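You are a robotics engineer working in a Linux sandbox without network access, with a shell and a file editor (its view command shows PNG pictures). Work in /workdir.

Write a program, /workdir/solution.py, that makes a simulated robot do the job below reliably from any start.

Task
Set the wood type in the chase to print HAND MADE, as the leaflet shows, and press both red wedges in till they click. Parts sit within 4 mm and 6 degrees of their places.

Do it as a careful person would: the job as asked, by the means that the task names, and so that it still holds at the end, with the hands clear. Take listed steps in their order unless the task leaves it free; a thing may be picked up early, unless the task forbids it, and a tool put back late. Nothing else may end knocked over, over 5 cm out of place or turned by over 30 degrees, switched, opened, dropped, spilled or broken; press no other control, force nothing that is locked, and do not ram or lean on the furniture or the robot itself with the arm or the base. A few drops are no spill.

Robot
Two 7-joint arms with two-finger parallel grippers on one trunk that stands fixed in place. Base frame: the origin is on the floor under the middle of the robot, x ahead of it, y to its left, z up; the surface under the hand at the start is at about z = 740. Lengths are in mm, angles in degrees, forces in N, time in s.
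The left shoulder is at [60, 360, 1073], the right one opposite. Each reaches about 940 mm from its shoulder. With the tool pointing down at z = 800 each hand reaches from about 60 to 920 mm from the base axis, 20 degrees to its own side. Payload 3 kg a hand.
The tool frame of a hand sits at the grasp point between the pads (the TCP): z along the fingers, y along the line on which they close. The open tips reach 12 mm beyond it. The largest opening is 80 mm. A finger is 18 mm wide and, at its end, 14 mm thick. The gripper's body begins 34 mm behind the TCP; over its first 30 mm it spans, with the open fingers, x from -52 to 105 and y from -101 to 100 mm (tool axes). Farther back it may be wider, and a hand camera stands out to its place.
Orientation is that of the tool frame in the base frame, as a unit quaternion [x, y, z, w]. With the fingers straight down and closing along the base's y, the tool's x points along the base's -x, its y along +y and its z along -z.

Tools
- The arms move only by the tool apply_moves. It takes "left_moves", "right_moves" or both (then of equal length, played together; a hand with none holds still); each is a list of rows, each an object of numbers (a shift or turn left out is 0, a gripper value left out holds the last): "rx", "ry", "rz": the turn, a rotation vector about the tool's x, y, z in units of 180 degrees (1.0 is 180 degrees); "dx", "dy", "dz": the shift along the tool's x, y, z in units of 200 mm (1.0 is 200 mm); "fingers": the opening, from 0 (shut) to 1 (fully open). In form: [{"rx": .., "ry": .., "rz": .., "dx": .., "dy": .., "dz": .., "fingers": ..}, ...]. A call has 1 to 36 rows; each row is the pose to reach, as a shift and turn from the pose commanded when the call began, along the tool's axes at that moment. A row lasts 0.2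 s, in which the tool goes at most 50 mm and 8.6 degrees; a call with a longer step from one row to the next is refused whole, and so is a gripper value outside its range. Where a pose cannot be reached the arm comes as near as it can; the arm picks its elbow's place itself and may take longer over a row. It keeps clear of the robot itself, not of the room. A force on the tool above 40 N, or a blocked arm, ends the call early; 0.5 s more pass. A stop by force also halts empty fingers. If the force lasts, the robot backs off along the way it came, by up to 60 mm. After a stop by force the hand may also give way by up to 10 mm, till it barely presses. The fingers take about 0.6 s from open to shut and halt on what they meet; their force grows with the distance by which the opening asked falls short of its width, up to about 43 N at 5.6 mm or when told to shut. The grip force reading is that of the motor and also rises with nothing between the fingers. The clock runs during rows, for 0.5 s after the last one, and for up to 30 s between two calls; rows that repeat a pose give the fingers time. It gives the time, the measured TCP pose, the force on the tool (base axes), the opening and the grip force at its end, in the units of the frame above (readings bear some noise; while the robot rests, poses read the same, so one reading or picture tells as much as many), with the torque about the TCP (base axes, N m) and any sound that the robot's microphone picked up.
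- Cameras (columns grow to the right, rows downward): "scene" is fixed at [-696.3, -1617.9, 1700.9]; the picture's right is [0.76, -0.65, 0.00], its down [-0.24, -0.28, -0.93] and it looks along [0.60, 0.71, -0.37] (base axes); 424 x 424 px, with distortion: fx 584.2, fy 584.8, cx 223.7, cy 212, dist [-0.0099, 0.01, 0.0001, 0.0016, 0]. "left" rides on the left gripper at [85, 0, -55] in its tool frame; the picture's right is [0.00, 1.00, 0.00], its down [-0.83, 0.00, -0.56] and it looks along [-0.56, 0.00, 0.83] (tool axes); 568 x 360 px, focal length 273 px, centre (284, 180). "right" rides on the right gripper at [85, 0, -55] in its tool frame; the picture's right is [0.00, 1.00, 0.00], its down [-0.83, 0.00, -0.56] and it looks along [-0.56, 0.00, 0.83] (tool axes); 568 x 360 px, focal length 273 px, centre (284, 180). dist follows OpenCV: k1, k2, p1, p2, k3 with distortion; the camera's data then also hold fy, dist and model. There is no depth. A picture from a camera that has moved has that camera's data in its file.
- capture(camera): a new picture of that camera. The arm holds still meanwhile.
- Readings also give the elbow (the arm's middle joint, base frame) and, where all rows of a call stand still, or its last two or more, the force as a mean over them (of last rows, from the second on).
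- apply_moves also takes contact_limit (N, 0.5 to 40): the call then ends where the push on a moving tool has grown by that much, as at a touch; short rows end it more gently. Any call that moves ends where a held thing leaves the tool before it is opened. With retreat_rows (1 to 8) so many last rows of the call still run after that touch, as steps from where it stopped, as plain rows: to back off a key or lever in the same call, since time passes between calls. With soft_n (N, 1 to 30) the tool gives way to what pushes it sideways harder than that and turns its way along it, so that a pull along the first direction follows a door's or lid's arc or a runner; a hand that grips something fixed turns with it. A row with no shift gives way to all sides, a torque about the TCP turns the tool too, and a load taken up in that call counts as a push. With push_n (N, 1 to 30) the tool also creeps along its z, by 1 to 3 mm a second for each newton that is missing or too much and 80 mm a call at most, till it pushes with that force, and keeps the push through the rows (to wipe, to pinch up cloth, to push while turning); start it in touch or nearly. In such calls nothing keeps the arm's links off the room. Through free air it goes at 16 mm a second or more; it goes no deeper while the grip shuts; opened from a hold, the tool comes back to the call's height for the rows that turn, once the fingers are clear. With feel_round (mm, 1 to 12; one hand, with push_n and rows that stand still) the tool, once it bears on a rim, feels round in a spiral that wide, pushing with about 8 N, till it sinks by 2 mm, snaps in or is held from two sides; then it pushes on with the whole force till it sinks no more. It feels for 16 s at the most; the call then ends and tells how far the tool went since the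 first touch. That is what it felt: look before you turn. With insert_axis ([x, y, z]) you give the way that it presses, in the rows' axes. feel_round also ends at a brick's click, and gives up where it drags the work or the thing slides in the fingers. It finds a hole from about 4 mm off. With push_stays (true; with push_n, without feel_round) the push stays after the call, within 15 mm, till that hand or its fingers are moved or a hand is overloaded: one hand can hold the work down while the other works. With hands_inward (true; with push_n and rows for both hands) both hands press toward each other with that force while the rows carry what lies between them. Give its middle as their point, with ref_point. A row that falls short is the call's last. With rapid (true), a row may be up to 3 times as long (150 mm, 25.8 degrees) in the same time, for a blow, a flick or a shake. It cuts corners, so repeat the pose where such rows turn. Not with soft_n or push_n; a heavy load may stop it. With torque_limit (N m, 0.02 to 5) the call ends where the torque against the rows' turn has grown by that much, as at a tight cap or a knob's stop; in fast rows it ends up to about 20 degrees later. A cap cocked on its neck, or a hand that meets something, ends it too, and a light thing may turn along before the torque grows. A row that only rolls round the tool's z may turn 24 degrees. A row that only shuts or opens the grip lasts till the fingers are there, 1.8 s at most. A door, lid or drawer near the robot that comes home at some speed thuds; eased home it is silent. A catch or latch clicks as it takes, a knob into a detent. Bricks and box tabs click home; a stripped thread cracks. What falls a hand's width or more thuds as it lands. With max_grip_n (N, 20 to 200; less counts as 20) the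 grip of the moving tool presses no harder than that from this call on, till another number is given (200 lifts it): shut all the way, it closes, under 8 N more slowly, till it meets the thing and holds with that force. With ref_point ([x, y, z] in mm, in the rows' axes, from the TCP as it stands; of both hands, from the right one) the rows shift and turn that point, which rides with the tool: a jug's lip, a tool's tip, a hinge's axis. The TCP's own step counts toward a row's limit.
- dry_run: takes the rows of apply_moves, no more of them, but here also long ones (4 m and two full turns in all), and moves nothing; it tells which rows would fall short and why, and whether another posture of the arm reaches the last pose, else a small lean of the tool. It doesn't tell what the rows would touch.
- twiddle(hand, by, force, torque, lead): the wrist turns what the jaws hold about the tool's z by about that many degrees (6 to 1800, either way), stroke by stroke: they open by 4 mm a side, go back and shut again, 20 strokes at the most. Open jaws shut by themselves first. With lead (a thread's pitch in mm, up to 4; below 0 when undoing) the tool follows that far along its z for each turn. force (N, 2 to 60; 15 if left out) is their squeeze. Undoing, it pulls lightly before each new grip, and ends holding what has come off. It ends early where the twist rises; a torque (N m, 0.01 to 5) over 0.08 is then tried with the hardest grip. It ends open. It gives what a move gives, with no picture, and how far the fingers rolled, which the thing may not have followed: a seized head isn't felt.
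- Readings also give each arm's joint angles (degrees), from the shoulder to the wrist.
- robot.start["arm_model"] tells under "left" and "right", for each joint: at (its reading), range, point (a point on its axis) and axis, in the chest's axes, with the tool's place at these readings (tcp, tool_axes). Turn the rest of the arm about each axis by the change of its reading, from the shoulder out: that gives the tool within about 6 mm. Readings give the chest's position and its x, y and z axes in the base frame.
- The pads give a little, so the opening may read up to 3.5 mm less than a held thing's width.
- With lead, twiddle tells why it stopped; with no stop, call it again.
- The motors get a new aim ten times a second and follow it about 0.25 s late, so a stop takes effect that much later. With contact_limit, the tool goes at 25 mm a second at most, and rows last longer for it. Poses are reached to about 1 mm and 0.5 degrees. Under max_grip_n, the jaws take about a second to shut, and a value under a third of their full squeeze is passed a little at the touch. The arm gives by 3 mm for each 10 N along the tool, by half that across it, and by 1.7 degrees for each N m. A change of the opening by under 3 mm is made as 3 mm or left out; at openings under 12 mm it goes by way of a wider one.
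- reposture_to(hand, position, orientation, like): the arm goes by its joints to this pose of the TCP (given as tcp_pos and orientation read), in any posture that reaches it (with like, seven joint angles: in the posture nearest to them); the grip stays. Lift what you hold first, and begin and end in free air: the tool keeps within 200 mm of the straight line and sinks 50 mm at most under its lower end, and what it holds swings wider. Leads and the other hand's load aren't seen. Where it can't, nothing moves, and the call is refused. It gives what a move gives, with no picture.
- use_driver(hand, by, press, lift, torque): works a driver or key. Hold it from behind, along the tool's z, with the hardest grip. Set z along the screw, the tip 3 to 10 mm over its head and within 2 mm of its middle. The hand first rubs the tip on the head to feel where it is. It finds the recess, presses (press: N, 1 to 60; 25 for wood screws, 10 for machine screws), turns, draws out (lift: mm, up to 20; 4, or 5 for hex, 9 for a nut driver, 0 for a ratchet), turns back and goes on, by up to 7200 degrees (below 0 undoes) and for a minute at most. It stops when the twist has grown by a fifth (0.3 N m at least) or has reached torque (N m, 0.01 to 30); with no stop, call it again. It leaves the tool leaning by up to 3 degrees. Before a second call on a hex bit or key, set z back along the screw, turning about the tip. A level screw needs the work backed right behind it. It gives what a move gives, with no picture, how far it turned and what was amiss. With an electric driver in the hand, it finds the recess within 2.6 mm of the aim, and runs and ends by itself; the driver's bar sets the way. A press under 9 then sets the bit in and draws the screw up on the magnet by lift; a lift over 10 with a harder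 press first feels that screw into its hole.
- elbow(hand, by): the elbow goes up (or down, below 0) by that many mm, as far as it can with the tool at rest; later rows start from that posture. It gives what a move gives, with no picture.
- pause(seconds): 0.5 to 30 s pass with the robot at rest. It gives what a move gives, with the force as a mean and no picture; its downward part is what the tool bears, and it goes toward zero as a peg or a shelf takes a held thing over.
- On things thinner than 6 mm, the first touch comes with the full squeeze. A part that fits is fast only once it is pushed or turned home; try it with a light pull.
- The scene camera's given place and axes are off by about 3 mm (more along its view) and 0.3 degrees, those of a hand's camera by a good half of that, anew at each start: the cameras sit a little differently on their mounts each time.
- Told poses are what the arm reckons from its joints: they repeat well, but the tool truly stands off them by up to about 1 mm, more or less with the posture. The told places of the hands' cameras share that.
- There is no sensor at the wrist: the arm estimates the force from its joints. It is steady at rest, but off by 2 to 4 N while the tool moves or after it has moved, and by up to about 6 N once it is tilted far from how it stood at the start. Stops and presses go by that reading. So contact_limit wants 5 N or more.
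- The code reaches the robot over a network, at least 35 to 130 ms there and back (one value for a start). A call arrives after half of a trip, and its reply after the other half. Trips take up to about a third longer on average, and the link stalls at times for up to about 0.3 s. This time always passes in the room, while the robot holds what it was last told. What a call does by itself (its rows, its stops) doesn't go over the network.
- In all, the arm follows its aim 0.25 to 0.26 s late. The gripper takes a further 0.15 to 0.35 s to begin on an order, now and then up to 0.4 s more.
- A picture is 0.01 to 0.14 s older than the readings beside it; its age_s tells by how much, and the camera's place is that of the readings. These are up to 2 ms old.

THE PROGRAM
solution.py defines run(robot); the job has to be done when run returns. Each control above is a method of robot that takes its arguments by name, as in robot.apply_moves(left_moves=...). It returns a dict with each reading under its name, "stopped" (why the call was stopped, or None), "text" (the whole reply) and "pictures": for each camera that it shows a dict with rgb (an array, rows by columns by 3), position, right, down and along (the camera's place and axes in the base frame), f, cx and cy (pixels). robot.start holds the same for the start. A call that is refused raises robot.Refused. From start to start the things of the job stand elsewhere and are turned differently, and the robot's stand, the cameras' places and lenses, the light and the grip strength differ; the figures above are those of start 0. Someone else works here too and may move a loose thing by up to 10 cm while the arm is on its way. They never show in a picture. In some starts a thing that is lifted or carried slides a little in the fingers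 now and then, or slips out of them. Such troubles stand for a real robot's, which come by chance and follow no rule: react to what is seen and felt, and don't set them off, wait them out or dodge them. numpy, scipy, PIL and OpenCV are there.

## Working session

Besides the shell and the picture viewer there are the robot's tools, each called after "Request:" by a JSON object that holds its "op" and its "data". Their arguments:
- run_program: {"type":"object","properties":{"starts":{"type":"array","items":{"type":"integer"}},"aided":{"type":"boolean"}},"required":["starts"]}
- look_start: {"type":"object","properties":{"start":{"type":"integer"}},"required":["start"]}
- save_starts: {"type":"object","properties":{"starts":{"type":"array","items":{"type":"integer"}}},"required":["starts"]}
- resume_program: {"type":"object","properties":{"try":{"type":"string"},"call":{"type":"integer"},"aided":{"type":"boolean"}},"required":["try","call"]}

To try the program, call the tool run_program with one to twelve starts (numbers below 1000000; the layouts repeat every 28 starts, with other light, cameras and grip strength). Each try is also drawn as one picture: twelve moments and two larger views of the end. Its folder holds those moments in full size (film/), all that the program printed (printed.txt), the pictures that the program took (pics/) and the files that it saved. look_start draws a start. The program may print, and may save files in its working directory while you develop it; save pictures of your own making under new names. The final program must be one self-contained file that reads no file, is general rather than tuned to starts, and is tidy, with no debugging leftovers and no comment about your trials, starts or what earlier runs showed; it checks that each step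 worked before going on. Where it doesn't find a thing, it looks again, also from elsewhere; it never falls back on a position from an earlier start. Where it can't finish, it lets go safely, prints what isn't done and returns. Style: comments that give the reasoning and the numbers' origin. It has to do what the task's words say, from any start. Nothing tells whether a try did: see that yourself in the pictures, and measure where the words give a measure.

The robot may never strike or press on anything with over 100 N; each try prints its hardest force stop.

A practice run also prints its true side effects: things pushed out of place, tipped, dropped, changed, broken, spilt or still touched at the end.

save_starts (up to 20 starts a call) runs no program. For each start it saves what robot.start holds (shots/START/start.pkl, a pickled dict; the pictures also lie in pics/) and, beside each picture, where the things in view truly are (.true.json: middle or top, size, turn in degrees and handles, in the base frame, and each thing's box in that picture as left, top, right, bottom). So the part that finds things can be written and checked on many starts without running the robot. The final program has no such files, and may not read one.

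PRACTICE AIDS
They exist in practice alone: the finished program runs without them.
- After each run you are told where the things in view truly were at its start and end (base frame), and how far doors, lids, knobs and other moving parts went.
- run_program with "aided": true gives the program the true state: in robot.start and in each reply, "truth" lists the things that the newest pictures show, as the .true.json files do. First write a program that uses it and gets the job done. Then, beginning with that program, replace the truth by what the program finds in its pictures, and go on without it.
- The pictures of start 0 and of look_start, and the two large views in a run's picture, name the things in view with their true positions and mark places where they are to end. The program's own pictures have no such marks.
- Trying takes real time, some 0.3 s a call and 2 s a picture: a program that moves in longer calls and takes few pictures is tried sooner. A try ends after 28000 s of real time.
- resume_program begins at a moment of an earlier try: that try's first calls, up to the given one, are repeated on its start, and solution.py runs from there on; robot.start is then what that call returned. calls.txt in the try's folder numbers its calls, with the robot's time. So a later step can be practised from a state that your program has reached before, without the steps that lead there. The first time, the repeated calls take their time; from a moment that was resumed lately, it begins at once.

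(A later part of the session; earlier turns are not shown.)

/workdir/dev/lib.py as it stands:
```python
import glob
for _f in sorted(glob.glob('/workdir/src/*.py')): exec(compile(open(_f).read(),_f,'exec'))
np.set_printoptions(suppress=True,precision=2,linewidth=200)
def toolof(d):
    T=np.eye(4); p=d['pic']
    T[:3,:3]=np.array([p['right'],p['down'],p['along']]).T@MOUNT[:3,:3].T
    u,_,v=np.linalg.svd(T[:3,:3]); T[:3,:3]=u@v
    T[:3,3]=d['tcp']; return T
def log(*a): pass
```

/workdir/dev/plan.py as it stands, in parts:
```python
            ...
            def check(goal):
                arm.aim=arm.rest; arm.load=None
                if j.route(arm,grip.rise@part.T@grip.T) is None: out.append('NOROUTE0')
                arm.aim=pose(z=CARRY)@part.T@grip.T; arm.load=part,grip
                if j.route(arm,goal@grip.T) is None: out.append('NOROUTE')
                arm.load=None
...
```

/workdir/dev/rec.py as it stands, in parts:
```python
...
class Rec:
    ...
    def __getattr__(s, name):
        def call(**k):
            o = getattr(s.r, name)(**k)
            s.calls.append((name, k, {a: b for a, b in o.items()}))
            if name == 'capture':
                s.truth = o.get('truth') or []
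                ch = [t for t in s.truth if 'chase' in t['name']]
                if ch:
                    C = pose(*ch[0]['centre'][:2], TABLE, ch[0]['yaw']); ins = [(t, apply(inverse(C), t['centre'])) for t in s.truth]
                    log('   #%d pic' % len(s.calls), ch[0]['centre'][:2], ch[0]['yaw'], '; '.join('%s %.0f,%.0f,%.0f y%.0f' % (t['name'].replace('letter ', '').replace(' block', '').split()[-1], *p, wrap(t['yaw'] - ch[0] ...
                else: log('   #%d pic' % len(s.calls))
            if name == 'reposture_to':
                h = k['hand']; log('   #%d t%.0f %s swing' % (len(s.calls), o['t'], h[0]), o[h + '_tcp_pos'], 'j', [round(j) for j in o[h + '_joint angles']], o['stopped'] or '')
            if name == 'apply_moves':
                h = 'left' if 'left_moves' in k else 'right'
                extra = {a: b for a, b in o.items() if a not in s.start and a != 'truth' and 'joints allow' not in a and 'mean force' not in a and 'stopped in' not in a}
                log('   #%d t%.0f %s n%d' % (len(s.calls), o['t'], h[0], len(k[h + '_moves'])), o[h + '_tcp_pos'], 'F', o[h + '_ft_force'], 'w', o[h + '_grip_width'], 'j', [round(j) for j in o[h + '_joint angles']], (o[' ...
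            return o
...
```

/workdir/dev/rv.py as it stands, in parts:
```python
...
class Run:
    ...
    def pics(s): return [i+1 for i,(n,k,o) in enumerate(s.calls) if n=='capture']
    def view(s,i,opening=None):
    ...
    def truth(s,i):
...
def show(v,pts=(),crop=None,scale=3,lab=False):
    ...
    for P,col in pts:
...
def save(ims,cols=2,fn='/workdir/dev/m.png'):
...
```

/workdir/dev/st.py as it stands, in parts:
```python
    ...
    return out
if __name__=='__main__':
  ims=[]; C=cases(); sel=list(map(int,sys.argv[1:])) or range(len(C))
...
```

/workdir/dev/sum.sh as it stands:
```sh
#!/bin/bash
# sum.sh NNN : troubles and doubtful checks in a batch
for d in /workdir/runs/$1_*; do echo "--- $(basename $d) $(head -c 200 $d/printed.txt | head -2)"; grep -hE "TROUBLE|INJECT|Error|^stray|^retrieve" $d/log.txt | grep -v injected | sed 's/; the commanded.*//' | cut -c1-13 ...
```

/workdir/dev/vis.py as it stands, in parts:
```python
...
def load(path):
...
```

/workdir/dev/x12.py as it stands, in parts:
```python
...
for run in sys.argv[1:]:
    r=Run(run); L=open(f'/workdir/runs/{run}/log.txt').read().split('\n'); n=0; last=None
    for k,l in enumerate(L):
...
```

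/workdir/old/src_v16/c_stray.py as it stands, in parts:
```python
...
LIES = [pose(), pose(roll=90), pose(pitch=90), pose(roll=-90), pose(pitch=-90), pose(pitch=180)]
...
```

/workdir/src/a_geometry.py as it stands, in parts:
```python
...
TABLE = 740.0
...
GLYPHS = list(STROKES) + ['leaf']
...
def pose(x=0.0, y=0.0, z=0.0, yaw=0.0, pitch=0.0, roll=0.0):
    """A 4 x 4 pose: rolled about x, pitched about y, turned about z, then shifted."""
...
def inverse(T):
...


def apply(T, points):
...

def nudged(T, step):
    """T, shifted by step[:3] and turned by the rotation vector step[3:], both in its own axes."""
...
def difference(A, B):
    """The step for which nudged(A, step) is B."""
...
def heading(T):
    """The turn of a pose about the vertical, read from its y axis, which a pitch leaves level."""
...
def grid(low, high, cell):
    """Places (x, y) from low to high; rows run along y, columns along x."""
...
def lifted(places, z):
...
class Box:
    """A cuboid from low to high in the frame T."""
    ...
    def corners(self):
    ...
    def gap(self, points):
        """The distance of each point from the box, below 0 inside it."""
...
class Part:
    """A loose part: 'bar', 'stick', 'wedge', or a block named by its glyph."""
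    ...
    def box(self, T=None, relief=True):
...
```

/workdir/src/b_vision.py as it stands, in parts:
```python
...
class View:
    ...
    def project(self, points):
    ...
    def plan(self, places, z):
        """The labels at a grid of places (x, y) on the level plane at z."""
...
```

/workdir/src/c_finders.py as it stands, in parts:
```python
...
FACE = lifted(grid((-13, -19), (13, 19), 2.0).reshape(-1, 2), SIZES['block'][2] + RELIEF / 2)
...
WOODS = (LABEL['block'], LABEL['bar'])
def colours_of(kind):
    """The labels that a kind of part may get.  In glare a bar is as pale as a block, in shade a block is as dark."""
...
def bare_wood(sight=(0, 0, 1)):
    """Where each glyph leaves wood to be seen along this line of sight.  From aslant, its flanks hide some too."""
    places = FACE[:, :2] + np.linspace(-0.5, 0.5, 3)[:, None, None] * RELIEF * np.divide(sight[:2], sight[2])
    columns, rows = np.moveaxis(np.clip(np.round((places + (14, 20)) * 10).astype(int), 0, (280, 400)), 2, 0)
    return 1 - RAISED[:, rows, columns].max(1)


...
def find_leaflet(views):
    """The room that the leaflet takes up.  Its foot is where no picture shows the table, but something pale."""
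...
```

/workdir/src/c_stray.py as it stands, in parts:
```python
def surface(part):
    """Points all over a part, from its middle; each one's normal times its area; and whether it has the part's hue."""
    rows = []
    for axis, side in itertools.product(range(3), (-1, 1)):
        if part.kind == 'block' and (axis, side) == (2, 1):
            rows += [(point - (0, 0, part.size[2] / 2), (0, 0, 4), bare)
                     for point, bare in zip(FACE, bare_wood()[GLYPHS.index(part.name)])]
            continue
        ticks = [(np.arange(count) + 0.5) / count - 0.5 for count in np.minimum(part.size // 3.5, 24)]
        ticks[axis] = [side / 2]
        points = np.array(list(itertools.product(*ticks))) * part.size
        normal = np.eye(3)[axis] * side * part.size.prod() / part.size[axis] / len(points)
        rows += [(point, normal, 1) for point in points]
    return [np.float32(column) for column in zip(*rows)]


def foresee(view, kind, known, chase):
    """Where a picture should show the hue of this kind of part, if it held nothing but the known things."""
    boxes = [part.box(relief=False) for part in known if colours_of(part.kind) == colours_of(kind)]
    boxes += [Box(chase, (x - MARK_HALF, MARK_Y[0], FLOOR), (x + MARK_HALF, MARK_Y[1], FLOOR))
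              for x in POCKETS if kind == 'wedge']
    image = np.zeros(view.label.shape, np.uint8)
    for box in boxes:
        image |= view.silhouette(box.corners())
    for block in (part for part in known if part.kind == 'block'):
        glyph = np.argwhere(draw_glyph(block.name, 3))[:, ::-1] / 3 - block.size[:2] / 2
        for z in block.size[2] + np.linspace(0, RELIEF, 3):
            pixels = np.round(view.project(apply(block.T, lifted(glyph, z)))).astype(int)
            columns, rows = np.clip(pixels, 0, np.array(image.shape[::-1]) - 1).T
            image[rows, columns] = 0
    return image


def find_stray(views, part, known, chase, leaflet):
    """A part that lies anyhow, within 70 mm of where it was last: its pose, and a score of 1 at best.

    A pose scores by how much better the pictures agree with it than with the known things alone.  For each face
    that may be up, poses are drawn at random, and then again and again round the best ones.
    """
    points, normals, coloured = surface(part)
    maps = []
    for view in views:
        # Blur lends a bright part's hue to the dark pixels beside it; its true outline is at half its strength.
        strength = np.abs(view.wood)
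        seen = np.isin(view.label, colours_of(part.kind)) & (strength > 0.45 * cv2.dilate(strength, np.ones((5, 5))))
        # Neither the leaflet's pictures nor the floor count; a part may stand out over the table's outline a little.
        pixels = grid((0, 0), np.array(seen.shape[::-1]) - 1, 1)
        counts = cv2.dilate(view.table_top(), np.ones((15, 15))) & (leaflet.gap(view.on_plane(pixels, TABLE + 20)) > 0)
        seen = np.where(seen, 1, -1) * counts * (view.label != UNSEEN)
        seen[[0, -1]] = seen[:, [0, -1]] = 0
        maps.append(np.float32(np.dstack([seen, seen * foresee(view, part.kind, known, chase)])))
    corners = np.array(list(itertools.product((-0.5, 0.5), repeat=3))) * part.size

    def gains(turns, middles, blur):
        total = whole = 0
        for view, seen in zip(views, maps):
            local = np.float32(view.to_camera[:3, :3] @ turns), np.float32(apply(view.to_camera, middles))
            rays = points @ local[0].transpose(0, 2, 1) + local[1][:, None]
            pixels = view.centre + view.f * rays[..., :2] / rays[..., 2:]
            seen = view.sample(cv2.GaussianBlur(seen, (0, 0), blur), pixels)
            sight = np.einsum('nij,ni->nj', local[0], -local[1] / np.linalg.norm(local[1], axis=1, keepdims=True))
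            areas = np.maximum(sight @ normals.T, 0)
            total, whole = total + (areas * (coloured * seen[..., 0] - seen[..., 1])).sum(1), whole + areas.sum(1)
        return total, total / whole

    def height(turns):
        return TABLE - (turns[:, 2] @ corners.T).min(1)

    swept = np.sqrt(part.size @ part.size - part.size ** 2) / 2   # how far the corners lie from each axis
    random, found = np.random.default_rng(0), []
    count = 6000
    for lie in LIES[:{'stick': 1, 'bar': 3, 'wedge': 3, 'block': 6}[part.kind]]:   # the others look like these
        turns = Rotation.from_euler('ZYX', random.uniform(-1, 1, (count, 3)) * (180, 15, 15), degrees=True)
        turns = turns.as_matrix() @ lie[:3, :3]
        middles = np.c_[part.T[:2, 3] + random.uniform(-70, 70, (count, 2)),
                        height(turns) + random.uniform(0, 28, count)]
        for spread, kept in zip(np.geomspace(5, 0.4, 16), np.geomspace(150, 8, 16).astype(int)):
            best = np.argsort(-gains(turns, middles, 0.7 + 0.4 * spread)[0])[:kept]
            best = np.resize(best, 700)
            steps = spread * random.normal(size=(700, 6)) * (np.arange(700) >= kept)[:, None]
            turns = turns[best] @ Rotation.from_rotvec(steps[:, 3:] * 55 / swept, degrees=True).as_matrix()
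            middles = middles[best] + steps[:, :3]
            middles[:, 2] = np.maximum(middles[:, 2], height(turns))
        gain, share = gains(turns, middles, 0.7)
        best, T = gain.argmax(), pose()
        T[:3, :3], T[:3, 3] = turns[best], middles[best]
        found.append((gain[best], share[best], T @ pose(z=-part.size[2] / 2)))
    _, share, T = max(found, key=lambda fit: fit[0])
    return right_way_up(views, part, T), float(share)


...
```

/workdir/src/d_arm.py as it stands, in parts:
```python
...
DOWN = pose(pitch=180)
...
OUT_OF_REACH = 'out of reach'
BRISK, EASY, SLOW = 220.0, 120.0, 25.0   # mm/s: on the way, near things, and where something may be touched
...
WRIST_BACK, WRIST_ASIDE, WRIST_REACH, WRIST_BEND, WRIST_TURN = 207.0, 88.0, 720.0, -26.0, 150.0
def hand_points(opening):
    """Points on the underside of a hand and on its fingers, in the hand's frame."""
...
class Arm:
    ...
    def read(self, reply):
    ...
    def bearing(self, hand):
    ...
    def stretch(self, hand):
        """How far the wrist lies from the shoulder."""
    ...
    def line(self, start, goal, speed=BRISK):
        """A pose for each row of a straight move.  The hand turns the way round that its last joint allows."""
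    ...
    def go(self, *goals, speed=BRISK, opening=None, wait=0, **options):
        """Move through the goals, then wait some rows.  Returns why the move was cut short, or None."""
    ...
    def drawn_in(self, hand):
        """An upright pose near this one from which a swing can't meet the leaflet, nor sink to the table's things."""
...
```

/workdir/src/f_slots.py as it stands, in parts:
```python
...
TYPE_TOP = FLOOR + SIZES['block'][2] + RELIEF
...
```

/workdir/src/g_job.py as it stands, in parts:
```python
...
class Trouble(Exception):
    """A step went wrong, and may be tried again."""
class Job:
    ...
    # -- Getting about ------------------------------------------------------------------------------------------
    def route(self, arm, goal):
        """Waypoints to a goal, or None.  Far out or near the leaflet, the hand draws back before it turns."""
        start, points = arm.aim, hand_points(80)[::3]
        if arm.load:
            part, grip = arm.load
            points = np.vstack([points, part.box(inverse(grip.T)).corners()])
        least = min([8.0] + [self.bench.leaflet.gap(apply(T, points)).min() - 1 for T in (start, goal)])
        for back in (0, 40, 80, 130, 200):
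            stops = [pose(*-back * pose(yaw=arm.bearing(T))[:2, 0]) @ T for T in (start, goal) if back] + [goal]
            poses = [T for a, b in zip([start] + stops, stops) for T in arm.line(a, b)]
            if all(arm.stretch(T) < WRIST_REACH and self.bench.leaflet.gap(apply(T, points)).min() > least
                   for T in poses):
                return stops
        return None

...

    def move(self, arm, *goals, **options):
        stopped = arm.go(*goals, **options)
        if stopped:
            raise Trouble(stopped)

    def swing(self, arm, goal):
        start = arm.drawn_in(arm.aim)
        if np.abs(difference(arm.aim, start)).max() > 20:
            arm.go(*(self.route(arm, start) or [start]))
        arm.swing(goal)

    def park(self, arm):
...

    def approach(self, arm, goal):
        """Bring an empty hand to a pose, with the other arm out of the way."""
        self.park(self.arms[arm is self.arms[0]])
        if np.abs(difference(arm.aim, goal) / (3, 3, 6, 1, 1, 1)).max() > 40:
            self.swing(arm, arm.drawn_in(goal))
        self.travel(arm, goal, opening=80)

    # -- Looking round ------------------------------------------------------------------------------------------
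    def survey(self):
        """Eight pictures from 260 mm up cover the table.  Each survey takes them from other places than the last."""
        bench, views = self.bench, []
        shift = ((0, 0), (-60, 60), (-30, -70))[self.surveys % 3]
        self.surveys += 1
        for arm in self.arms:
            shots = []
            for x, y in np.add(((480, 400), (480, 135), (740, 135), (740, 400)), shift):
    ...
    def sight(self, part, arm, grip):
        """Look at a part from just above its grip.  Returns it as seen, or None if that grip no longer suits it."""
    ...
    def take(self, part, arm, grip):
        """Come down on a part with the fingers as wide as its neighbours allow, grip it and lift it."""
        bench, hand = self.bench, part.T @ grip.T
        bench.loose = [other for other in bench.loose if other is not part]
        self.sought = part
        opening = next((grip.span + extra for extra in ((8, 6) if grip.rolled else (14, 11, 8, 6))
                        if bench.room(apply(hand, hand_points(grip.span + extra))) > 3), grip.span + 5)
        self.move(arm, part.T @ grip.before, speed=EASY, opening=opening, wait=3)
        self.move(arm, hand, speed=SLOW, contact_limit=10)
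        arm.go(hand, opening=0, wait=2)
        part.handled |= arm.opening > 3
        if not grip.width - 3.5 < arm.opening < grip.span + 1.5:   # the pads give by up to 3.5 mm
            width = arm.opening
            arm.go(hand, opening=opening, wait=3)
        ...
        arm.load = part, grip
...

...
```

Request:
{"op": "run_program", "data": {"starts": [7,8,25,26], "aided": true}}

```text
start 7: the program ran to its end; ended at 1268 s after 687 calls; force stops 0; side effects: none; picture: runs/019_start7/film.png
truly, at the start (base frame, mm): iron chase middle [720.0, 12.0, 747.0], turned 46.0 degrees; letter a block middle [521.0, -8.0, 752.0], turned -113.0 degrees; letter n block middle [470.0, -79.0, 752.0], turned 66.0 degrees; letter d block middle [588.0, -152.0, 752.0], turned -94.0 degrees; leaf block middle [595.0, 189.0, 752.0], turned -91.0 degrees; leaf block middle [861.0, -326.0, 752.0], turned -45.0 degrees; letter m block middle [606.0, -413.0, 752.0], turned 173.0 degrees; letter a block middle [777.0, 221.0, 752.0], turned -10.0 degrees; letter d block middle [684.0, -173.0, 752.0], turned -18.0 degrees; spacing bar middle [609.0, 301.0, 749.0], turned -61.0 degrees; spacing bar middle [839.0, 345.0, 749.0], turned -54.0 degrees; side stick middle [803.0, -238.0, 749.0], turned 176.0 degrees; locking wedge middle [535.0, -60.0, 750.0], turned -179.0 degrees; locking wedge middle [744.0, -286.0, 750.0], turned -49.0 degrees; letter t block middle [675.0, 165.0, 752.0], turned -88.0 degrees; letter l block middle [595.0, -301.0, 752.0], turned -93.0 degrees
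truly, at the end (base frame, mm): iron chase middle [720.0, 12.0, 747.0], turned 47.0 degrees; letter h block middle [719.0, 78.0, 757.0], turned -133.0 degrees; letter a block middle [700.0, 58.0, 757.0], turned 47.0 degrees; letter n block middle [681.0, 37.0, 757.0], turned 47.0 degrees; letter d block middle [702.0, -21.0, 757.0], turned 47.0 degrees; leaf block middle [642.0, -3.0, 757.0], turned 47.0 degrees; leaf block middle [760.0, 40.0, 757.0], turned 47.0 degrees; letter m block middle [741.0, 19.0, 757.0], turned 47.0 degrees; letter a block middle [722.0, -1.0, 757.0], turned 47.0 degrees; letter d block middle [662.0, 17.0, 757.0], turned 47.0 degrees; letter e block middle [683.0, -42.0, 757.0], turned 47.0 degrees; spacing bar middle [701.0, 18.0, 754.0], turned 47.0 degrees; spacing bar middle [742.0, -20.0, 754.0], turned -133.0 degrees; side stick middle [768.0, 64.0, 754.0], turned 137.0 degrees; locking wedge middle [728.0, -62.0, 756.0], turned -133.0 degrees; locking wedge middle [783.0, -4.0, 756.0], turned -133.0 degrees
Both wedges have clicked. All is in place.

start 8: the program ran to its end; ended at 1110 s after 611 calls; force stops 0; side effects: none; picture: runs/019_start8/film.png
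truly, at the start (base frame, mm): iron chase middle [633.0, -50.0, 747.0], turned -90.0 degrees; letter h block middle [802.0, 99.0, 752.0], turned 73.0 degrees; letter a block middle [769.0, -89.0, 752.0], turned 88.0 degrees; letter n block middle [605.0, 112.0, 752.0], turned -50.0 degrees; letter d block middle [834.0, -446.0, 752.0], turned -34.0 degrees; leaf block middle [835.0, 164.0, 752.0], turned -113.0 degrees; leaf block middle [891.0, -306.0, 752.0], turned -169.0 degrees; letter m block middle [616.0, -419.0, 752.0], turned -28.0 degrees; letter a block middle [515.0, 279.0, 752.0], turned -127.0 degrees; letter d block middle [839.0, 2.0, 752.0], turned 76.0 degrees; letter e block middle [766.0, 40.0, 752.0], turned -177.0 degrees; spacing bar middle [672.0, 228.0, 749.0], turned 21.0 degrees; spacing bar middle [763.0, 381.0, 749.0], turned -46.0 degrees; side stick middle [556.0, -249.0, 749.0], turned 142.0 degrees; locking wedge middle [655.0, -209.0, 750.0], turned 157.0 degrees; locking wedge middle [806.0, -198.0, 750.0], turned 109.0 degrees
truly, at the end (base frame, mm): iron chase middle [633.0, -50.0, 747.0], turned -90.0 degrees; letter h block middle [679.0, -98.0, 757.0], turned 90.0 degrees; letter a block middle [623.0, -42.0, 757.0], turned -90.0 degrees; letter n block middle [679.0, -42.0, 757.0], turned 90.0 degrees; letter d block middle [679.0, -14.0, 757.0], turned -90.0 degrees; leaf block middle [623.0, -98.0, 757.0], turned -90.0 degrees; leaf block middle [680.0, 14.0, 757.0], turned -90.0 degrees; letter m block middle [623.0, -70.0, 757.0], turned -90.0 degrees; letter a block middle [679.0, -70.0, 757.0], turned -90.0 degrees; letter d block middle [623.0, -13.0, 757.0], turned -90.0 degrees; letter e block middle [624.0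, 15.0, 757.0], turned -90.0 degrees; spacing bar middle [651.0, -42.0, 754.0], turned -90.0 degrees; spacing bar middle [595.0, -41.0, 754.0], turned -91.0 degrees; side stick middle [633.0, -121.0, 754.0], turned 180.0 degrees; locking wedge middle [577.0, -1.0, 756.0], turned 90.0 degrees; locking wedge middle [576.0, -81.0, 756.0], turned 89.0 degrees
Both wedges have clicked. All is in place.

start 25: the program ran to its end; ended at 1216 s after 612 calls; force stops 1, the hardest at 40 N; side effects: none; picture: runs/019_start25/film.png
truly, at the start (base frame, mm): iron chase middle [469.0, 26.0, 747.0], turned -81.0 degrees; letter h block middle [539.0, 287.0, 752.0], turned -102.0 degrees; letter a block middle [741.0, -234.0, 752.0], turned 97.0 degrees; letter n block middle [881.0, 112.0, 752.0], turned 89.0 degrees; letter d block middle [641.0, -117.0, 752.0], turned 95.0 degrees; leaf block middle [640.0, 193.0, 752.0], turned -108.0 degrees; leaf block middle [762.0, 31.0, 752.0], turned -171.0 degrees; letter m block middle [613.0, -177.0, 752.0], turned -5.0 degrees; letter a block middle [750.0, -70.0, 752.0], turned -88.0 degrees; letter d block middle [532.0, -220.0, 752.0], turned 171.0 degrees; letter e block middle [652.0, 135.0, 752.0], turned 97.0 degrees; spacing bar middle [702.0, 135.0, 749.0], turned 93.0 degrees; spacing bar middle [762.0, 143.0, 749.0], turned -85.0 degrees; side stick middle [655.0, -469.0, 749.0], turned 127.0 degrees; locking wedge middle [568.0, -145.0, 750.0], turned -103.0 degrees; locking wedge middle [477.0, -211.0, 750.0], turned -81.0 degrees
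truly, at the end (base frame, mm): iron chase middle [469.0, 26.0, 747.0], turned -81.0 degrees; letter h block middle [522.0, -14.0, 757.0], turned -81.0 degrees; letter a block middle [438.0, 30.0, 757.0], turned -81.0 degrees; letter n block middle [513.0, 41.0, 757.0], turned -81.0 degrees; letter d block middle [452.0, 216.0, 752.0], turned -37.0 degrees; leaf block middle [446.0, -26.0, 757.0], turned -81.0 degrees; leaf block middle [504.0, 97.0, 757.0], turned -81.0 degrees; letter m block middle [443.0, 2.0, 757.0], turned -81.0 degrees; letter a block middle [518.0, 14.0, 757.0], turned -81.0 degrees; letter d block middle [509.0, 69.0, 757.0], turned -81.0 degrees; letter e block middle [652.0, 135.0, 752.0], turned 97.0 degrees; spacing bar middle [486.0, 37.0, 754.0], turned 99.0 degrees; spacing bar middle [762.0, 143.0, 749.0], turned -85.0 degrees; side stick middle [481.0, -44.0, 754.0], turned -171.0 degrees; locking wedge middle [568.0, -145.0, 750.0], turned -103.0 degrees; locking wedge middle [477.0, -211.0, 750.0], turned -81.0 degrees
Not done: D, E, bar, wedge, wedge (D: injected).

start 26: the program ran to its end; ended at 917 s after 518 calls; force stops 0; side effects: none; picture: runs/019_start26/film.png
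truly, at the start (base frame, mm): iron chase middle [693.0, 14.0, 747.0], turned 156.0 degrees; letter h block middle [670.0, 422.0, 752.0], turned -19.0 degrees; letter a block middle [415.0, -265.0, 752.0], turned 9.0 degrees; letter n block middle [828.0, 165.0, 752.0], turned 168.0 degrees; letter d block middle [597.0, -180.0, 752.0], turned -177.0 degrees; leaf block middle [797.0, 336.0, 752.0], turned 171.0 degrees; leaf block middle [665.0, -235.0, 752.0], turned 97.0 degrees; letter m block middle [520.0, 100.0, 752.0], turned -153.0 degrees; letter a block middle [634.0, 254.0, 752.0], turned -128.0 degrees; letter d block middle [746.0, -400.0, 752.0], turned 109.0 degrees; letter e block middle [459.0, 158.0, 752.0], turned -144.0 degrees; spacing bar middle [716.0, 308.0, 749.0], turned 101.0 degrees; spacing bar middle [418.0, 288.0, 749.0], turned -124.0 degrees; side stick middle [846.0, 38.0, 749.0], turned 88.0 degrees; locking wedge middle [811.0, -320.0, 750.0], turned 73.0 degrees; locking wedge middle [457.0, -170.0, 750.0], turned -69.0 degrees
truly, at the end (base frame, mm): iron chase middle [692.0, 13.0, 747.0], turned 156.0 degrees; letter h block middle [631.0, -10.0, 757.0], turned 156.0 degrees; letter a block middle [704.0, 19.0, 757.0], turned 156.0 degrees; letter n block middle [682.0, -33.0, 757.0], turned -24.0 degrees; letter d block middle [707.0, -44.0, 757.0], turned 156.0 degrees; leaf block middle [653.0, 41.0, 757.0], turned 156.0 degrees; leaf block middle [733.0, -55.0, 757.0], turned 156.0 degrees; letter m block middle [679.0, 30.0, 757.0], turned 156.0 degrees; letter a block middle [656.0, -21.0, 757.0], turned 156.0 degrees; letter d block middle [730.0, 7.0, 757.0], turned 156.0 degrees; letter e block middle [756.0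, -4.0, 757.0], turned 156.0 degrees; spacing bar middle [693.0, -7.0, 754.0], turned -24.0 degrees; spacing bar middle [716.0, 44.0, 754.0], turned 156.0 degrees; side stick middle [627.0, 41.0, 754.0], turned 66.0 degrees; locking wedge middle [687.0, 78.0, 756.0], turned 156.0 degrees; locking wedge middle [760.0, 45.0, 756.0], turned -25.0 degrees
Both wedges have clicked. All is in place.
```

```bash
cd /workdir && dev/sum.sh 019 60 | grep -E "^---|TROUBLE|^hold" | cut -c1-130; echo; awk '/INJECT D/{f=1} f' runs/019_start25/log.txt | grep -E "^(stray|retrieve|TROUBLE|INJECT)" | head -14 | cut -c1-130; grep -n -B2 -A1 "over 40\|force on the tool exc\|above" runs/019_start25/log.txt | cut -c1-190 | head
```

```text
--- 019_start25 Not done: D, E, bar, wedge, wedge (D: injected).
TROUBLE N stopped in row 9 (left hand): the force on the tool passed its limit at 40 N (the readings are from after the stop)
--- 019_start26 Both wedges have clicked. All is in place.
TROUBLE H it is no longer where it was
TROUBLE H it is not to be seen
--- 019_start7 Both wedges have clicked. All is in place.
TROUBLE A it is no longer where it was
TROUBLE A it is not to be seen
TROUBLE N it has slid too far in the fingers
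TROUBLE wedge stopped in row 2 (right hand): the held thing left the tool
--- 019_start8 Both wedges have clicked. All is in place.
TROUBLE H stopped in row 2 (right hand): the held thing left the tool
TROUBLE A the fingers closed to 0.0 mm

INJECT D 0 0
TROUBLE D injected
stray D 0.82 [443.87  79.38 759.23] [-0.97  0.1  -0.24]
retrieve D left cost 18 [0.1  0.24 0.97] [471.5  180.25 754.  ] [-1.  0.  0.]
stray D 0.79 [464.48 179.51 754.92] [1.   0.01 0.07]
retrieve D right cost 40 [0.44 0.01 0.9 ] [458.   179.95 742.43] [0.17 0.   0.98]
stray D 0.97 [457.04 179.86 754.07] [-0.05  0.05 -1.  ]
retrieve D right cost 30 [ 0.45 -0.05  0.89] [467.99 202.28 759.48] [-0.97 -0.   -0.26]
stray D 0.78 [465.68 204.18 755.07] [-1.    0.02  0.06]
retrieve D right cost 20 [ 0.28 -0.02  0.96] [457.26 212.82 744.79] [-0.34 -0.    0.94]
stray D 0.96 [453.46 217.4  754.18] [-0.06 -0.04 -1.  ]
retrieve D right cost 30 [0.45 0.04 0.89] [467.69 201.98 759.48] [-0.97 -0.   -0.26]
stray D 0.78 [467.79 201.74 755.35] [ 1.   -0.01  0.03]
retrieve D right cost 20 [ 0.31 -0.01  0.95] [457.19 212.75 744.79] [0.34 0.   0.94]
```

```bash
cd /workdir && grep -n -B7 -A1 "^TROUBLE N stopped" runs/019_start25/log.txt | cut -c1-150; awk '/INJECT D/{f=1} f' runs/019_start25/log.txt | grep -B6 "^stray D 0.78" | grep -o "#[0-9]* pic" | head -3; cd dev; python3 - <<'EOF'
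from rv import *
import re
r=Run('019_start25'); L=open('/workdir/runs/019_start25/log.txt').read().split('\n'); ims=[]
for k,l in enumerate(L):
    if l.startswith('stray D 0.7') and len(ims)<8:
        ids=[int(x.split()[0][1:]) for x in L[k-10:k] if ' pic' in x][-4:]
        P=np.array([float(x) for x in l[l.index('[')+1:l.index(']')].split()])
        for i in ids:
            v=r.view(i); c=v.project(P).astype(int); cr=(c[0]-35,c[1]-35,c[0]+35,c[1]+35)
            ims.append(np.vstack([show(v,crop=cr,scale=2),show(v,crop=cr,scale=2,lab=True)]))
save(ims,8)
EOF
```

```text
83-   #71 pic [469.0, 26.0] -81.0 h 47,44,17 y0; a 20,43,17 y0; stick 71,1,14 y-90
84-shows A A 0.93 [-0.99  0.15] 0
85-== N left [881.76 111.48] cost 89 [700.  -0.]
86-   #72 t120 r n2 [463.5, -31.8, 849.4] F [1.0, 1.6, 0.1] w 45.1 j [19, 18, 19, 133, -12, 30, -51]  
87-   #73 t122 r swing [340.2, -440.2, 1100.5] j [-15, -50, -1, 157, -1, 73, -15] 
88-   #74 t127 l swing [558.1, 209.2, 849.7] j [3, 18, 13, 133, -8, 30, -166] 
89-   #75 t129 l n9 [866.4, 115.1, 822.8] F [0.7, 0.6, -1.4] w 80.1 j [15, 63, 0, 75, -16, -1, -155] stopped in row 9 (left hand): the force on the to
90:TROUBLE N stopped in row 9 (left hand): the force on the tool passed its limit at 40 N (the readings are from after the stop); the commanded pose i
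91-== N left [881.76 111.48] cost 89 [700.  -0.]
#410 pic
#412 pic
#414 pic
```

View /workdir/dev/m.png

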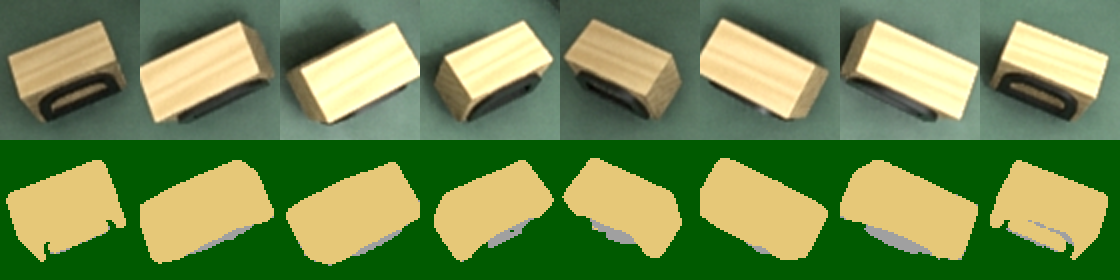

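```bash
cd /workdir && sed -n 92,112p runs/019_start25/log.txt | cut -c1-130; cd dev; python3 - <<'EOF'
from rv import *
r=Run('019_start25'); n,k,o=r.calls[74]; print(len(k['left_moves']), o['text'][:400]); 
V=[r.view(i) for i in r.pics()[:8]]; L=find_leaflet(V); print(L.T[:3,3],heading(L.T))
a=r.arms['left']; a.read(r.calls[73][2]); S=a.hand
for row in k['left_moves'][5:]:
    H=nudged(S@DOWN,np.array([row[c] for c in ('dx','dy','dz','rx','ry','rz')])*np.repeat((200,180),3))@DOWN
    P=apply(H,hand_points(80)); g=L.gap(P); print(H[:3,3],H[2,:3],'gap %.0f'%g.min(),hand_points(80)[g.argmin()],'low %.0f'%(P[:,2].min()-TABLE))
EOF
```

```text
   #76 t131 l n2 [875.8, 114.6, 822.0] F [-1.6, 1.3, 1.5] w 80.1 j [16, 65, -1, 72, -16, -3, -154]  {'stops so far': '1, the harde
   #77 pic [469.0, 26.0] -81.0 h 47,44,17 y0; a 20,43,17 y0; stick 71,1,14 y-90
   #78 t133 l n5 [874.9, 114.1, 786.4] F [0.0, 2.0, -0.6] w 34.6 j [16, 70, -1, 67, -16, -4, -153]  {'stops so far': '1, the harde
   #79 t135 l n4 [874.9, 113.8, 766.8] F [-0.3, 2.0, 0.3] w 34.6 j [16, 74, -2, 64, -16, -4, -153]  {'stops so far': '1, the harde
   #80 t136 l n3 [874.9, 113.7, 767.7] F [0.0, 1.5, 1.9] w 27.6 j [16, 74, -2, 64, -16, -4, -152]  {'stops so far': '1, the hardes
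   #81 t137 l n2 [875.1, 115.1, 802.4] F [-0.8, 1.0, -1.4] w 27.6 j [15, 68, -1, 69, -17, -3, -152]  {'stops so far': '1, the hard
   #82 t138 l n1 [875.5, 114.6, 810.5] F [-0.2, -0.8, 0.0] w 27.6 j [15, 67, -1, 70, -18, -3, -152]  {'stops so far': '1, the hard
   #83 t141 l n10 [694.6, 1.9, 811.7] F [0.1, 0.8, -1.6] w 27.6 j [55, 53, -28, 107, -4, -19, -136]  {'stops so far': '1, the hard
   #84 t143 l n9 [694.5, 1.9, 767.8] F [1.1, 2.1, 2.0] w 27.6 j [53, 60, -25, 104, 2, -21, -140]  {'stops so far': '1, the hardest
   #85 t145 l n3 [694.6, 1.7, 766.7] F [1.9, 1.9, 0.0] w 35.3 j [53, 60, -25, 103, 2, -21, -140]  {'stops so far': '1, the hardest
   #86 t146 l n3 [694.1, 2.3, 836.9] F [0.1, 1.0, -1.1] w 35.3 j [54, 49, -27, 109, -1, -17, -141]  {'stops so far': '1, the harde
== N left [700.12  -0.32] cost 15 None
   #87 t148 l n6 [513.2, 103.5, 851.5] F [-0.1, 0.4, -1.9] w 35.3 j [30, 17, 0, 133, 0, 30, -159]  {'stops so far': '1, the hardes
   #88 t151 l swing [513.1, 104.4, 849.6] j [18, 18, 11, 133, -7, 30, -57] 
   #89 t153 l n6 [700.1, -1.1, 817.6] F [-2.0, -0.3, -1.9] w 80.1 j [22, 52, 10, 78, -10, 51, -57]  {'stops so far': '1, the harde
   #90 pic [469.0, 26.0] -81.0 h 47,44,17 y0; a 20,43,17 y0; stick 71,1,14 y-90
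   #91 t155 l n5 [702.3, -1.8, 780.1] F [0.3, -0.7, 0.8] w 53.9 j [22, 57, 10, 76, -11, 49, -61]  {'stops so far': '1, the hardest
   #92 t157 l n4 [701.5, -0.9, 763.1] F [-0.1, 0.5, -0.1] w 53.9 j [22, 58, 10, 75, -11, 48, -61]  {'stops so far': '1, the hardes
   #93 t159 l n3 [701.6, -0.9, 763.2] F [0.0, 0.4, 0.0] w 39.2 j [22, 58, 10, 75, -11, 48, -61]  {'stops so far': '1, the hardest 
   #94 t160 l n2 [701.7, -0.7, 798.7] F [-0.1, 0.9, -1.2] w 39.2 j [22, 54, 10, 77, -11, 50, -61]  {'stops so far': '1, the hardes
INJECT N 0 30
9 t: 129.2
left_tcp_pos: [866.4, 115.1, 822.8]
left_orientation: [0.927, -0.049, 0.361, 0.083]
left_ft_force: [0.7, 0.6, -1.4]
left_ft_torque: [-0.23, -0.07, -0.09]
left_grip_width: 80.1
left_gripper_force: 0.1
left_joint angles: [14.8, 63.1, 0.5, 74.6, -16.2, -1.2, -154.9]
left_elbow: [368.1, 278.0, 1142.0]
right_tcp_pos: [339.6, -439.9, 1100.1]
right_orientation: [0.001, 1.0, 0.0, 0.0]
right_ft_fo
[ 834. -138.  740.] 1.0
[796.96 137.73 828.44] [-0.56  0.09  0.83] gap 65 [ -9.  54. -12.] low 69
[836.77 125.82 824.9 ] [-0.64  0.11  0.76] gap 27 [ -9.    44.67 -12.  ] low 64
[876.58 113.91 821.35] [-0.71  0.12  0.7 ] gap -9 [ -9.    49.33 -12.  ] low 60
[876.58 113.91 821.35] [-0.71  0.12  0.7 ] gap -9 [ -9.    49.33 -12.  ] low 60
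```

```bash
cd /workdir && python3 - <<'EOF'
def sub(fn, a, b, n=1):
    s=open(fn).read(); assert s.count(a)>=1, (fn,a); open(fn,'w').write(s.replace(a,b,n))
def between(fn,a,b,new):
    s=open(fn).read(); i=s.index(a); j=s.index(b,i) if b else len(s); open(fn,'w').write(s[:i]+new+s[j:])
f='src/g_job.py'
between(f,'    def route(','    def move(','''    def route(self, arm, goal, opening):
        """Waypoints to a goal, or None.  Far out or near the leaflet, the hand draws back before it turns."""
        def gap(T):
            return self.bench.leaflet.gap(apply(T, points)).min()

        start, points = arm.aim, hand_points(opening)
        if arm.load:
            part, grip = arm.load
            points = np.vstack([points, part.box(inverse(grip.T)).corners()])
        least = min(8.0, gap(start) - 1, max(gap(goal) - 1, 2))
        for back in (0, 40, 80, 130, 200):
            stops = [pose(*-back * pose(yaw=arm.bearing(T))[:2, 0]) @ T for T in (start, goal) if back] + [goal]
            poses = [T for a, b in zip([start] + stops, stops) for T in arm.line(a, b, EASY)]
            if all(arm.stretch(T) < WRIST_REACH and gap(T) > least for T in poses):
                return stops
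        return None

    def travel(self, arm, goal, **options):
        """Bring a hand, with what it holds, to a pose above the things on the table."""
        for last_try in (False, True):
            stops = self.route(arm, goal, options.get('opening', arm.opening))
            stopped = arm.go(*stops, wait=1, **options) if stops else OUT_OF_REACH
            if not stopped:
                return
            if last_try or stopped != OUT_OF_REACH:
                raise Trouble(stopped)
            self.swing(arm, arm.drawn_in(goal))   # a joint has come to its end

''')
sub(f,"self.route(arm, start) or","self.route(arm, start, arm.opening) or")
between(f,'    def approach(','    # -- Looking round','''    def approach(self, arm, goal):
        """Bring an empty hand to a pose, with the other arm out of the way and the fingers as wide as they can be."""
        self.park(self.arms[arm is self.arms[0]])
        if np.abs(difference(arm.aim, goal) / (3, 3, 6, 1, 1, 1)).max() > 40:
            self.swing(arm, arm.drawn_in(goal))
        opening = next((opening for opening in (80, 60, 40, 20)
                        if self.bench.leaflet.gap(apply(goal, hand_points(opening))).min() > 8), 0)
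        if abs(opening - arm.opening) > 3 and self.bench.leaflet.gap(apply(arm.aim, hand_points(80))).min() < 8:
            self.swing(arm, arm.drawn_in(goal))   # there is no room to open them here
        self.travel(arm, goal, opening=opening)

''')
sub(f,"        self.move(arm, part.T @ grip.before, speed=EASY, opening=opening, wait=3)\n","""        arm.go(arm.aim, opening=opening, wait=1)
        self.move(arm, part.T @ grip.before, speed=EASY, wait=1)
""")
sub('src/c_stray.py','''        # Blur lends a bright part's hue to the dark pixels beside it; its true outline is at half its strength.
        strength = np.abs(view.wood)
        seen = np.isin(view.label, colours_of(part.kind)) & (strength > 0.45 * cv2.dilate(strength, np.ones((5, 5))))
''','''        # Blur lends a bright part's hue to the dark pixels beside it.  Its true outline is at half its strength,
        # and even its faces in the shade keep a fifth.
        strength = np.abs(view.wood)
        least = np.maximum(0.45 * cv2.dilate(strength, np.ones((5, 5))), FIFTH * cv2.dilate(strength, np.ones((21, 21))))
        seen = np.isin(view.label, colours_of(part.kind)) & (strength > least)
''')
sub('dev/plan.py','grip.T) is None','grip.T,grip.span+6) is None',2)
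EOF
echo "FIFTH=0.2" >> dev/lib.py; cd dev; python3 - <<'EOF'
from rv import *
r=Run('019_start25'); print([t[3] for t in r.truth(410) if t[0]=='D' and t[3]['tilt']])
import re
L=open('/workdir/runs/019_start25/log.txt').read().split('\n'); ims=[]
for k,l in enumerate(L):
    if l.startswith('stray D 0.7') and len(ims)<8:
        ids=[int(x.split()[0][1:]) for x in L[k-10:k] if ' pic' in x][-4:]
        P=np.array([float(x) for x in l[l.index('[')+1:l.index(']')].split()])
        for i in ids:
            v=r.view(i); c=v.project(P).astype(int); cr=(c[0]-35,c[1]-35,c[0]+35,c[1]+35); s=np.abs(v.wood); o=[]
            for f in (0.1,0.2):
                m=np.isin(r.view(i).label,WOODS)&(s>np.maximum(0.45*cv2.dilate(s,np.ones((5,5))),f*cv2.dilate(s,np.ones((21,21))))); v.label=np.uint8(m*2); o.append(show(v,crop=cr,scale=2,lab=True))
            ims.append(np.vstack(o))
save(ims,8)
EOF
```

```text
[{'name': 'letter d block', 'centre': [463.0, 207.0, 754.0], 'size': [28.0, 40.0, 23.0], 'yaw': -55.0, 'tilt': 90, 'foot_top_z': [740.0, 768.0]}]
```

View /workdir/dev/m.png

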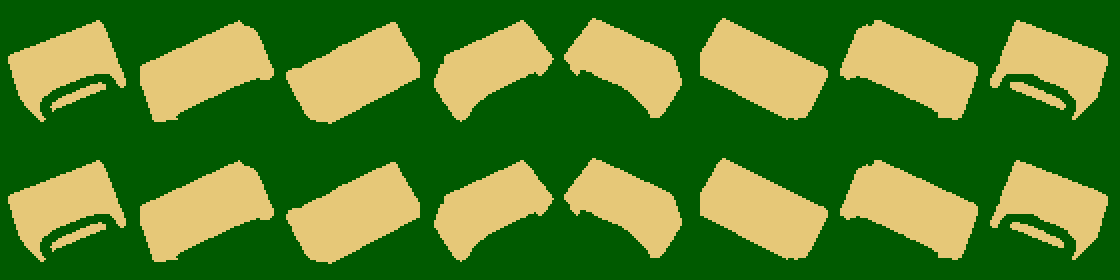

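```bash
cd /workdir && sed -i '/^FIFTH/d' dev/lib.py && python3 - <<'EOF'
def sub(fn, a, b, n=1):
    s=open(fn).read(); assert s.count(a)>=1, (fn,a); open(fn,'w').write(s.replace(a,b,n))
def between(fn,a,b,new):
    s=open(fn).read(); i=s.index(a); j=s.index(b,i) if b else len(s); open(fn,'w').write(s[:i]+new+s[j:])
f='src/c_stray.py'
between(f,"        # Blur lends","        # Neither the leaflet",'''        # Blur lends a bright part's hue to the dark pixels beside it; its true outline is at half its strength.
        strength = np.abs(view.wood)
        seen = np.isin(view.label, colours_of(part.kind)) & (strength > 0.45 * cv2.dilate(strength, np.ones((5, 5))))
''')
between(f,"    random, found = ","        gain, share = gains(",'''    flips = np.array([np.diag(signs) for signs in ((1, 1, 1), (1, -1, -1), (-1, 1, -1), (-1, -1, 1))])
    random, found, drawn, varied = np.random.default_rng(0), [], 9000, 900
    for lie in LIES[:1 if part.kind == 'stick' else 3]:   # a half turn gives the other three
        turns = Rotation.from_euler('ZYX', random.uniform(-1, 1, (drawn, 3)) * (180, 15, 15), degrees=True)
        turns = turns.as_matrix() @ lie[:3, :3] @ random.choice(flips, drawn)
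        middles = np.c_[part.T[:2, 3] + random.uniform(-70, 70, (drawn, 2)),
                        height(turns) + random.uniform(0, TYPE_TOP, drawn)]
        for spread, kept in zip(np.geomspace(5, 0.4, 16), np.geomspace(150, 8, 16).astype(int)):
            best = np.resize(np.argsort(-gains(turns, middles, 0.7 + 0.4 * spread)[0])[:kept], varied)
            steps = spread * random.normal(size=(varied, 6)) * (np.arange(varied) >= kept)[:, None]
            turns = turns[best] @ Rotation.from_rotvec(steps[:, 3:] * 55 / swept, degrees=True).as_matrix()
            turns[-300:] = turns[-300:] @ random.choice(flips, 300)   # the letter may be on the opposite face
            middles = middles[best] + steps[:, :3]
            middles[:, 2] = np.maximum(middles[:, 2], height(turns))
''')
sub(f,"""For each face
    that may be up, poses are drawn""","""For each axis
    that may be upright, poses are drawn""")
EOF
cd dev; cat > st2.py <<'EOF'
from rv import *
import glob,os,sys
def cases():
    out=[]
    for run in sorted(glob.glob('/workdir/runs/01[789]_*')):
        run=os.path.basename(run); fn='/tmp/st2_%s.pkl'%run
        if not os.path.exists(fn):
            r=Run(run); L=open(f'/workdir/runs/{run}/log.txt').read().split('\n'); D=[]; seen=set()
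            for k,l in enumerate(L):
                if not l.startswith('stray'): continue
                name=l.split()[1]; ids=[int(x.split()[0][1:]) for x in L[k-12:k] if ' pic' in x][-4:]
                P=np.array([float(x) for x in l[l.index('[')+1:l.index(']')].split()]); tr={(t[0],tuple(t[1])):t for i in ids for t in r.truth(i)}.values()
                me=[t for t in tr if t[0]==name and np.linalg.norm(t[1]-P)<10]; ch=[t for t in tr if t[0]=='chase']
                if not me or name not in GLYPHS or (name,tuple(me[0][1])) in seen: continue
                seen.add((name,tuple(me[0][1])))
                K=[(t[0],pose(*t[1][:2],t[3]['foot_top_z'][0],t[2])) for t in tr if t is not me[0] and t[0]!='chase']
                D.append((run,name,P,[r.view(i) for i in ids],K,pose(*ch[0][1][:2],TABLE,ch[0][2]) if ch else pose(2000),me[0]))
            pickle.dump(D,open(fn,'wb'))
        out+=[(fn,i) for i in range(len(pickle.load(open(fn,'rb'))))]
    return out
if __name__=='__main__':
    ims=[]; half=int(sys.argv[1]); bad=0; C=cases()[half::2]
    for fn,i in C:
        run,name,P,views,K,chase,t=pickle.load(open(fn,'rb'))[i]
        p=Part(name,pose(*P[:2]+(25,-20),TABLE)); T,s=find_stray(views,p,[Part(*k) for k in K],chase,Box(pose(2000),(0,0,0),(1,1,1)))
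        e=apply(T,(0,0,11.5))-t[1]; tilt=np.degrees(np.arccos(T[2,2]))
        if np.abs(e).max()>2.6 or abs(tilt-t[3]['tilt'])>10 or s<0.35: print(run,i,name,'%.2f'%s,e.round(1),'tilt %.0f/%d'%(tilt,t[3]['tilt']),flush=True)
        if 45<t[3]['tilt']<135:
            v=views[0]; c=v.project(P).astype(int); ims.append(show(v,[(apply(T,lifted(grid((-9,-15),(9,15),6.0).reshape(-1,2),23)),(255,0,0))],(c[0]-32,c[1]-32,c[0]+32,c[1]+32),1.6))
    print(len(C),'cases'); pickle.dump(ims,open('/tmp/ims%d.pkl'%half,'wb'))
EOF
python3 -c "import st2; print(len(st2.cases()))"; (python3 st2.py 0 > /tmp/a 2>&1) & python3 st2.py 1; wait; cat /tmp/a; python3 -c "
from rv import *
save(pickle.load(open('/tmp/ims0.pkl','rb'))+pickle.load(open('/tmp/ims1.pkl','rb')),10)"
```

```text
73
017_start10 4 M 0.58 [ 2.  -0.6 -1.7] tilt 73/60
019_start25 6 D 0.79 [ 5.9 -0.2  0.8] tilt 87/90
019_start25 8 D 0.78 [ 3.9 -3.9  1. ] tilt 87/90
019_start25 10 D 0.78 [ 3.7 -3.4  1.3] tilt 88/90
019_start25 12 D 0.79 [ 4.1 -3.   1.1] tilt 89/90
019_start25 14 D 0.79 [ 4.5 -3.7  0.7] tilt 89/90
019_start25 16 D 0.80 [ 3.7 -2.8  1.2] tilt 88/90
36 cases
017_start19 5 D 0.58 [ -45.8 -110.5   -1.9] tilt 175/0
019_start25 5 D 0.83 [ 2.2 -0.4 -0.2] tilt 103/90
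37 cases
```

View /workdir/dev/m.png

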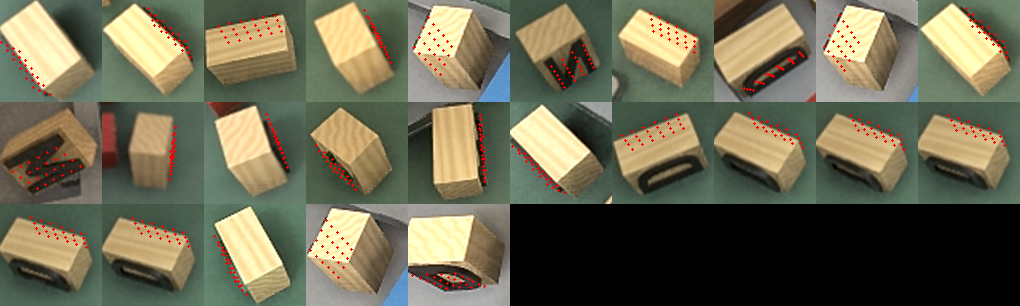

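```bash
cd /workdir && python3 - <<'EOF'
def sub(fn, a, b, n=1):
    s=open(fn).read(); assert s.count(a)>=1, (fn,a); open(fn,'w').write(s.replace(a,b,n))
def between(fn,a,b,new):
    s=open(fn).read(); i=s.index(a); j=s.index(b,i) if b else len(s); open(fn,'w').write(s[:i]+new+s[j:])
f='src/c_stray.py'
between(f,"def surface","def foresee",'''def surface(part):
    """Points all over a part, from its middle, and each one's normal times its area.  A block's face comes last."""
    rows = []
    for axis, side in itertools.product(range(3), (-1, 1)):
        ticks = [(np.arange(count) + 0.5) / count - 0.5 for count in np.minimum(part.size // 3.5, 24)]
        ticks[axis] = [side / 2]
        points = np.array(list(itertools.product(*ticks))) * part.size
        if part.kind == 'block' and (axis, side) == (2, 1):
            points = FACE - (0, 0, part.size[2] / 2)
        rows += [(point, np.eye(3)[axis] * side * part.size.prod() / part.size[axis] / len(points)) for point in points]
    return [np.float32(column) for column in zip(*rows)]


''')
sub(f,"    points, normals, coloured = surface(part)\n","""    points, normals = surface(part)
    # Which points show the part's hue depends on the slope of the line of sight, taken in steps of a half.
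    coloured = np.ones((17, 17, len(points)), np.float32)
    for i, j in np.ndindex(17, 17) if part.kind == 'block' else ():
        coloured[i, j, -len(FACE):] = bare_wood((i - 8, j - 8, 2))[GLYPHS.index(part.name)]
""")
sub(f,"""            total, whole = total + (areas * (coloured * seen[..., 0] - seen[..., 1])).sum(1), whole + areas.sum(1)
""","""            i, j = np.clip(np.round(2 * sight[:, :2] / np.maximum(sight[:, 2:], 0.01)), -8, 8).astype(int).T + 8
            total += (areas * (coloured[i, j] * seen[..., 0] - seen[..., 1])).sum(1)
            whole += areas.sum(1)
""")
sub('src/c_finders.py',"np.linspace(-0.5, 0.5, 3)[:, None, None]","np.linspace(-0.5, 0.5, 5)[:, None, None]")
EOF
cd dev; (python3 st2.py 0 > /tmp/a 2>&1) & python3 st2.py 1; wait; cat /tmp/a; python3 -c "
from rv import *
save(pickle.load(open('/tmp/ims0.pkl','rb'))+pickle.load(open('/tmp/ims1.pkl','rb')),10)"
```

```text
017_start10 4 M 0.60 [ 1.5 -0.2 -1.1] tilt 72/60
019_start25 6 D 0.81 [ 5.9 -0.4  1.3] tilt 85/90
019_start25 12 D 0.81 [ 4.1 -3.   1.2] tilt 88/90
36 cases
019_start25 5 D 0.82 [ 2.3 -0.4  0. ] tilt 103/90
37 cases
```

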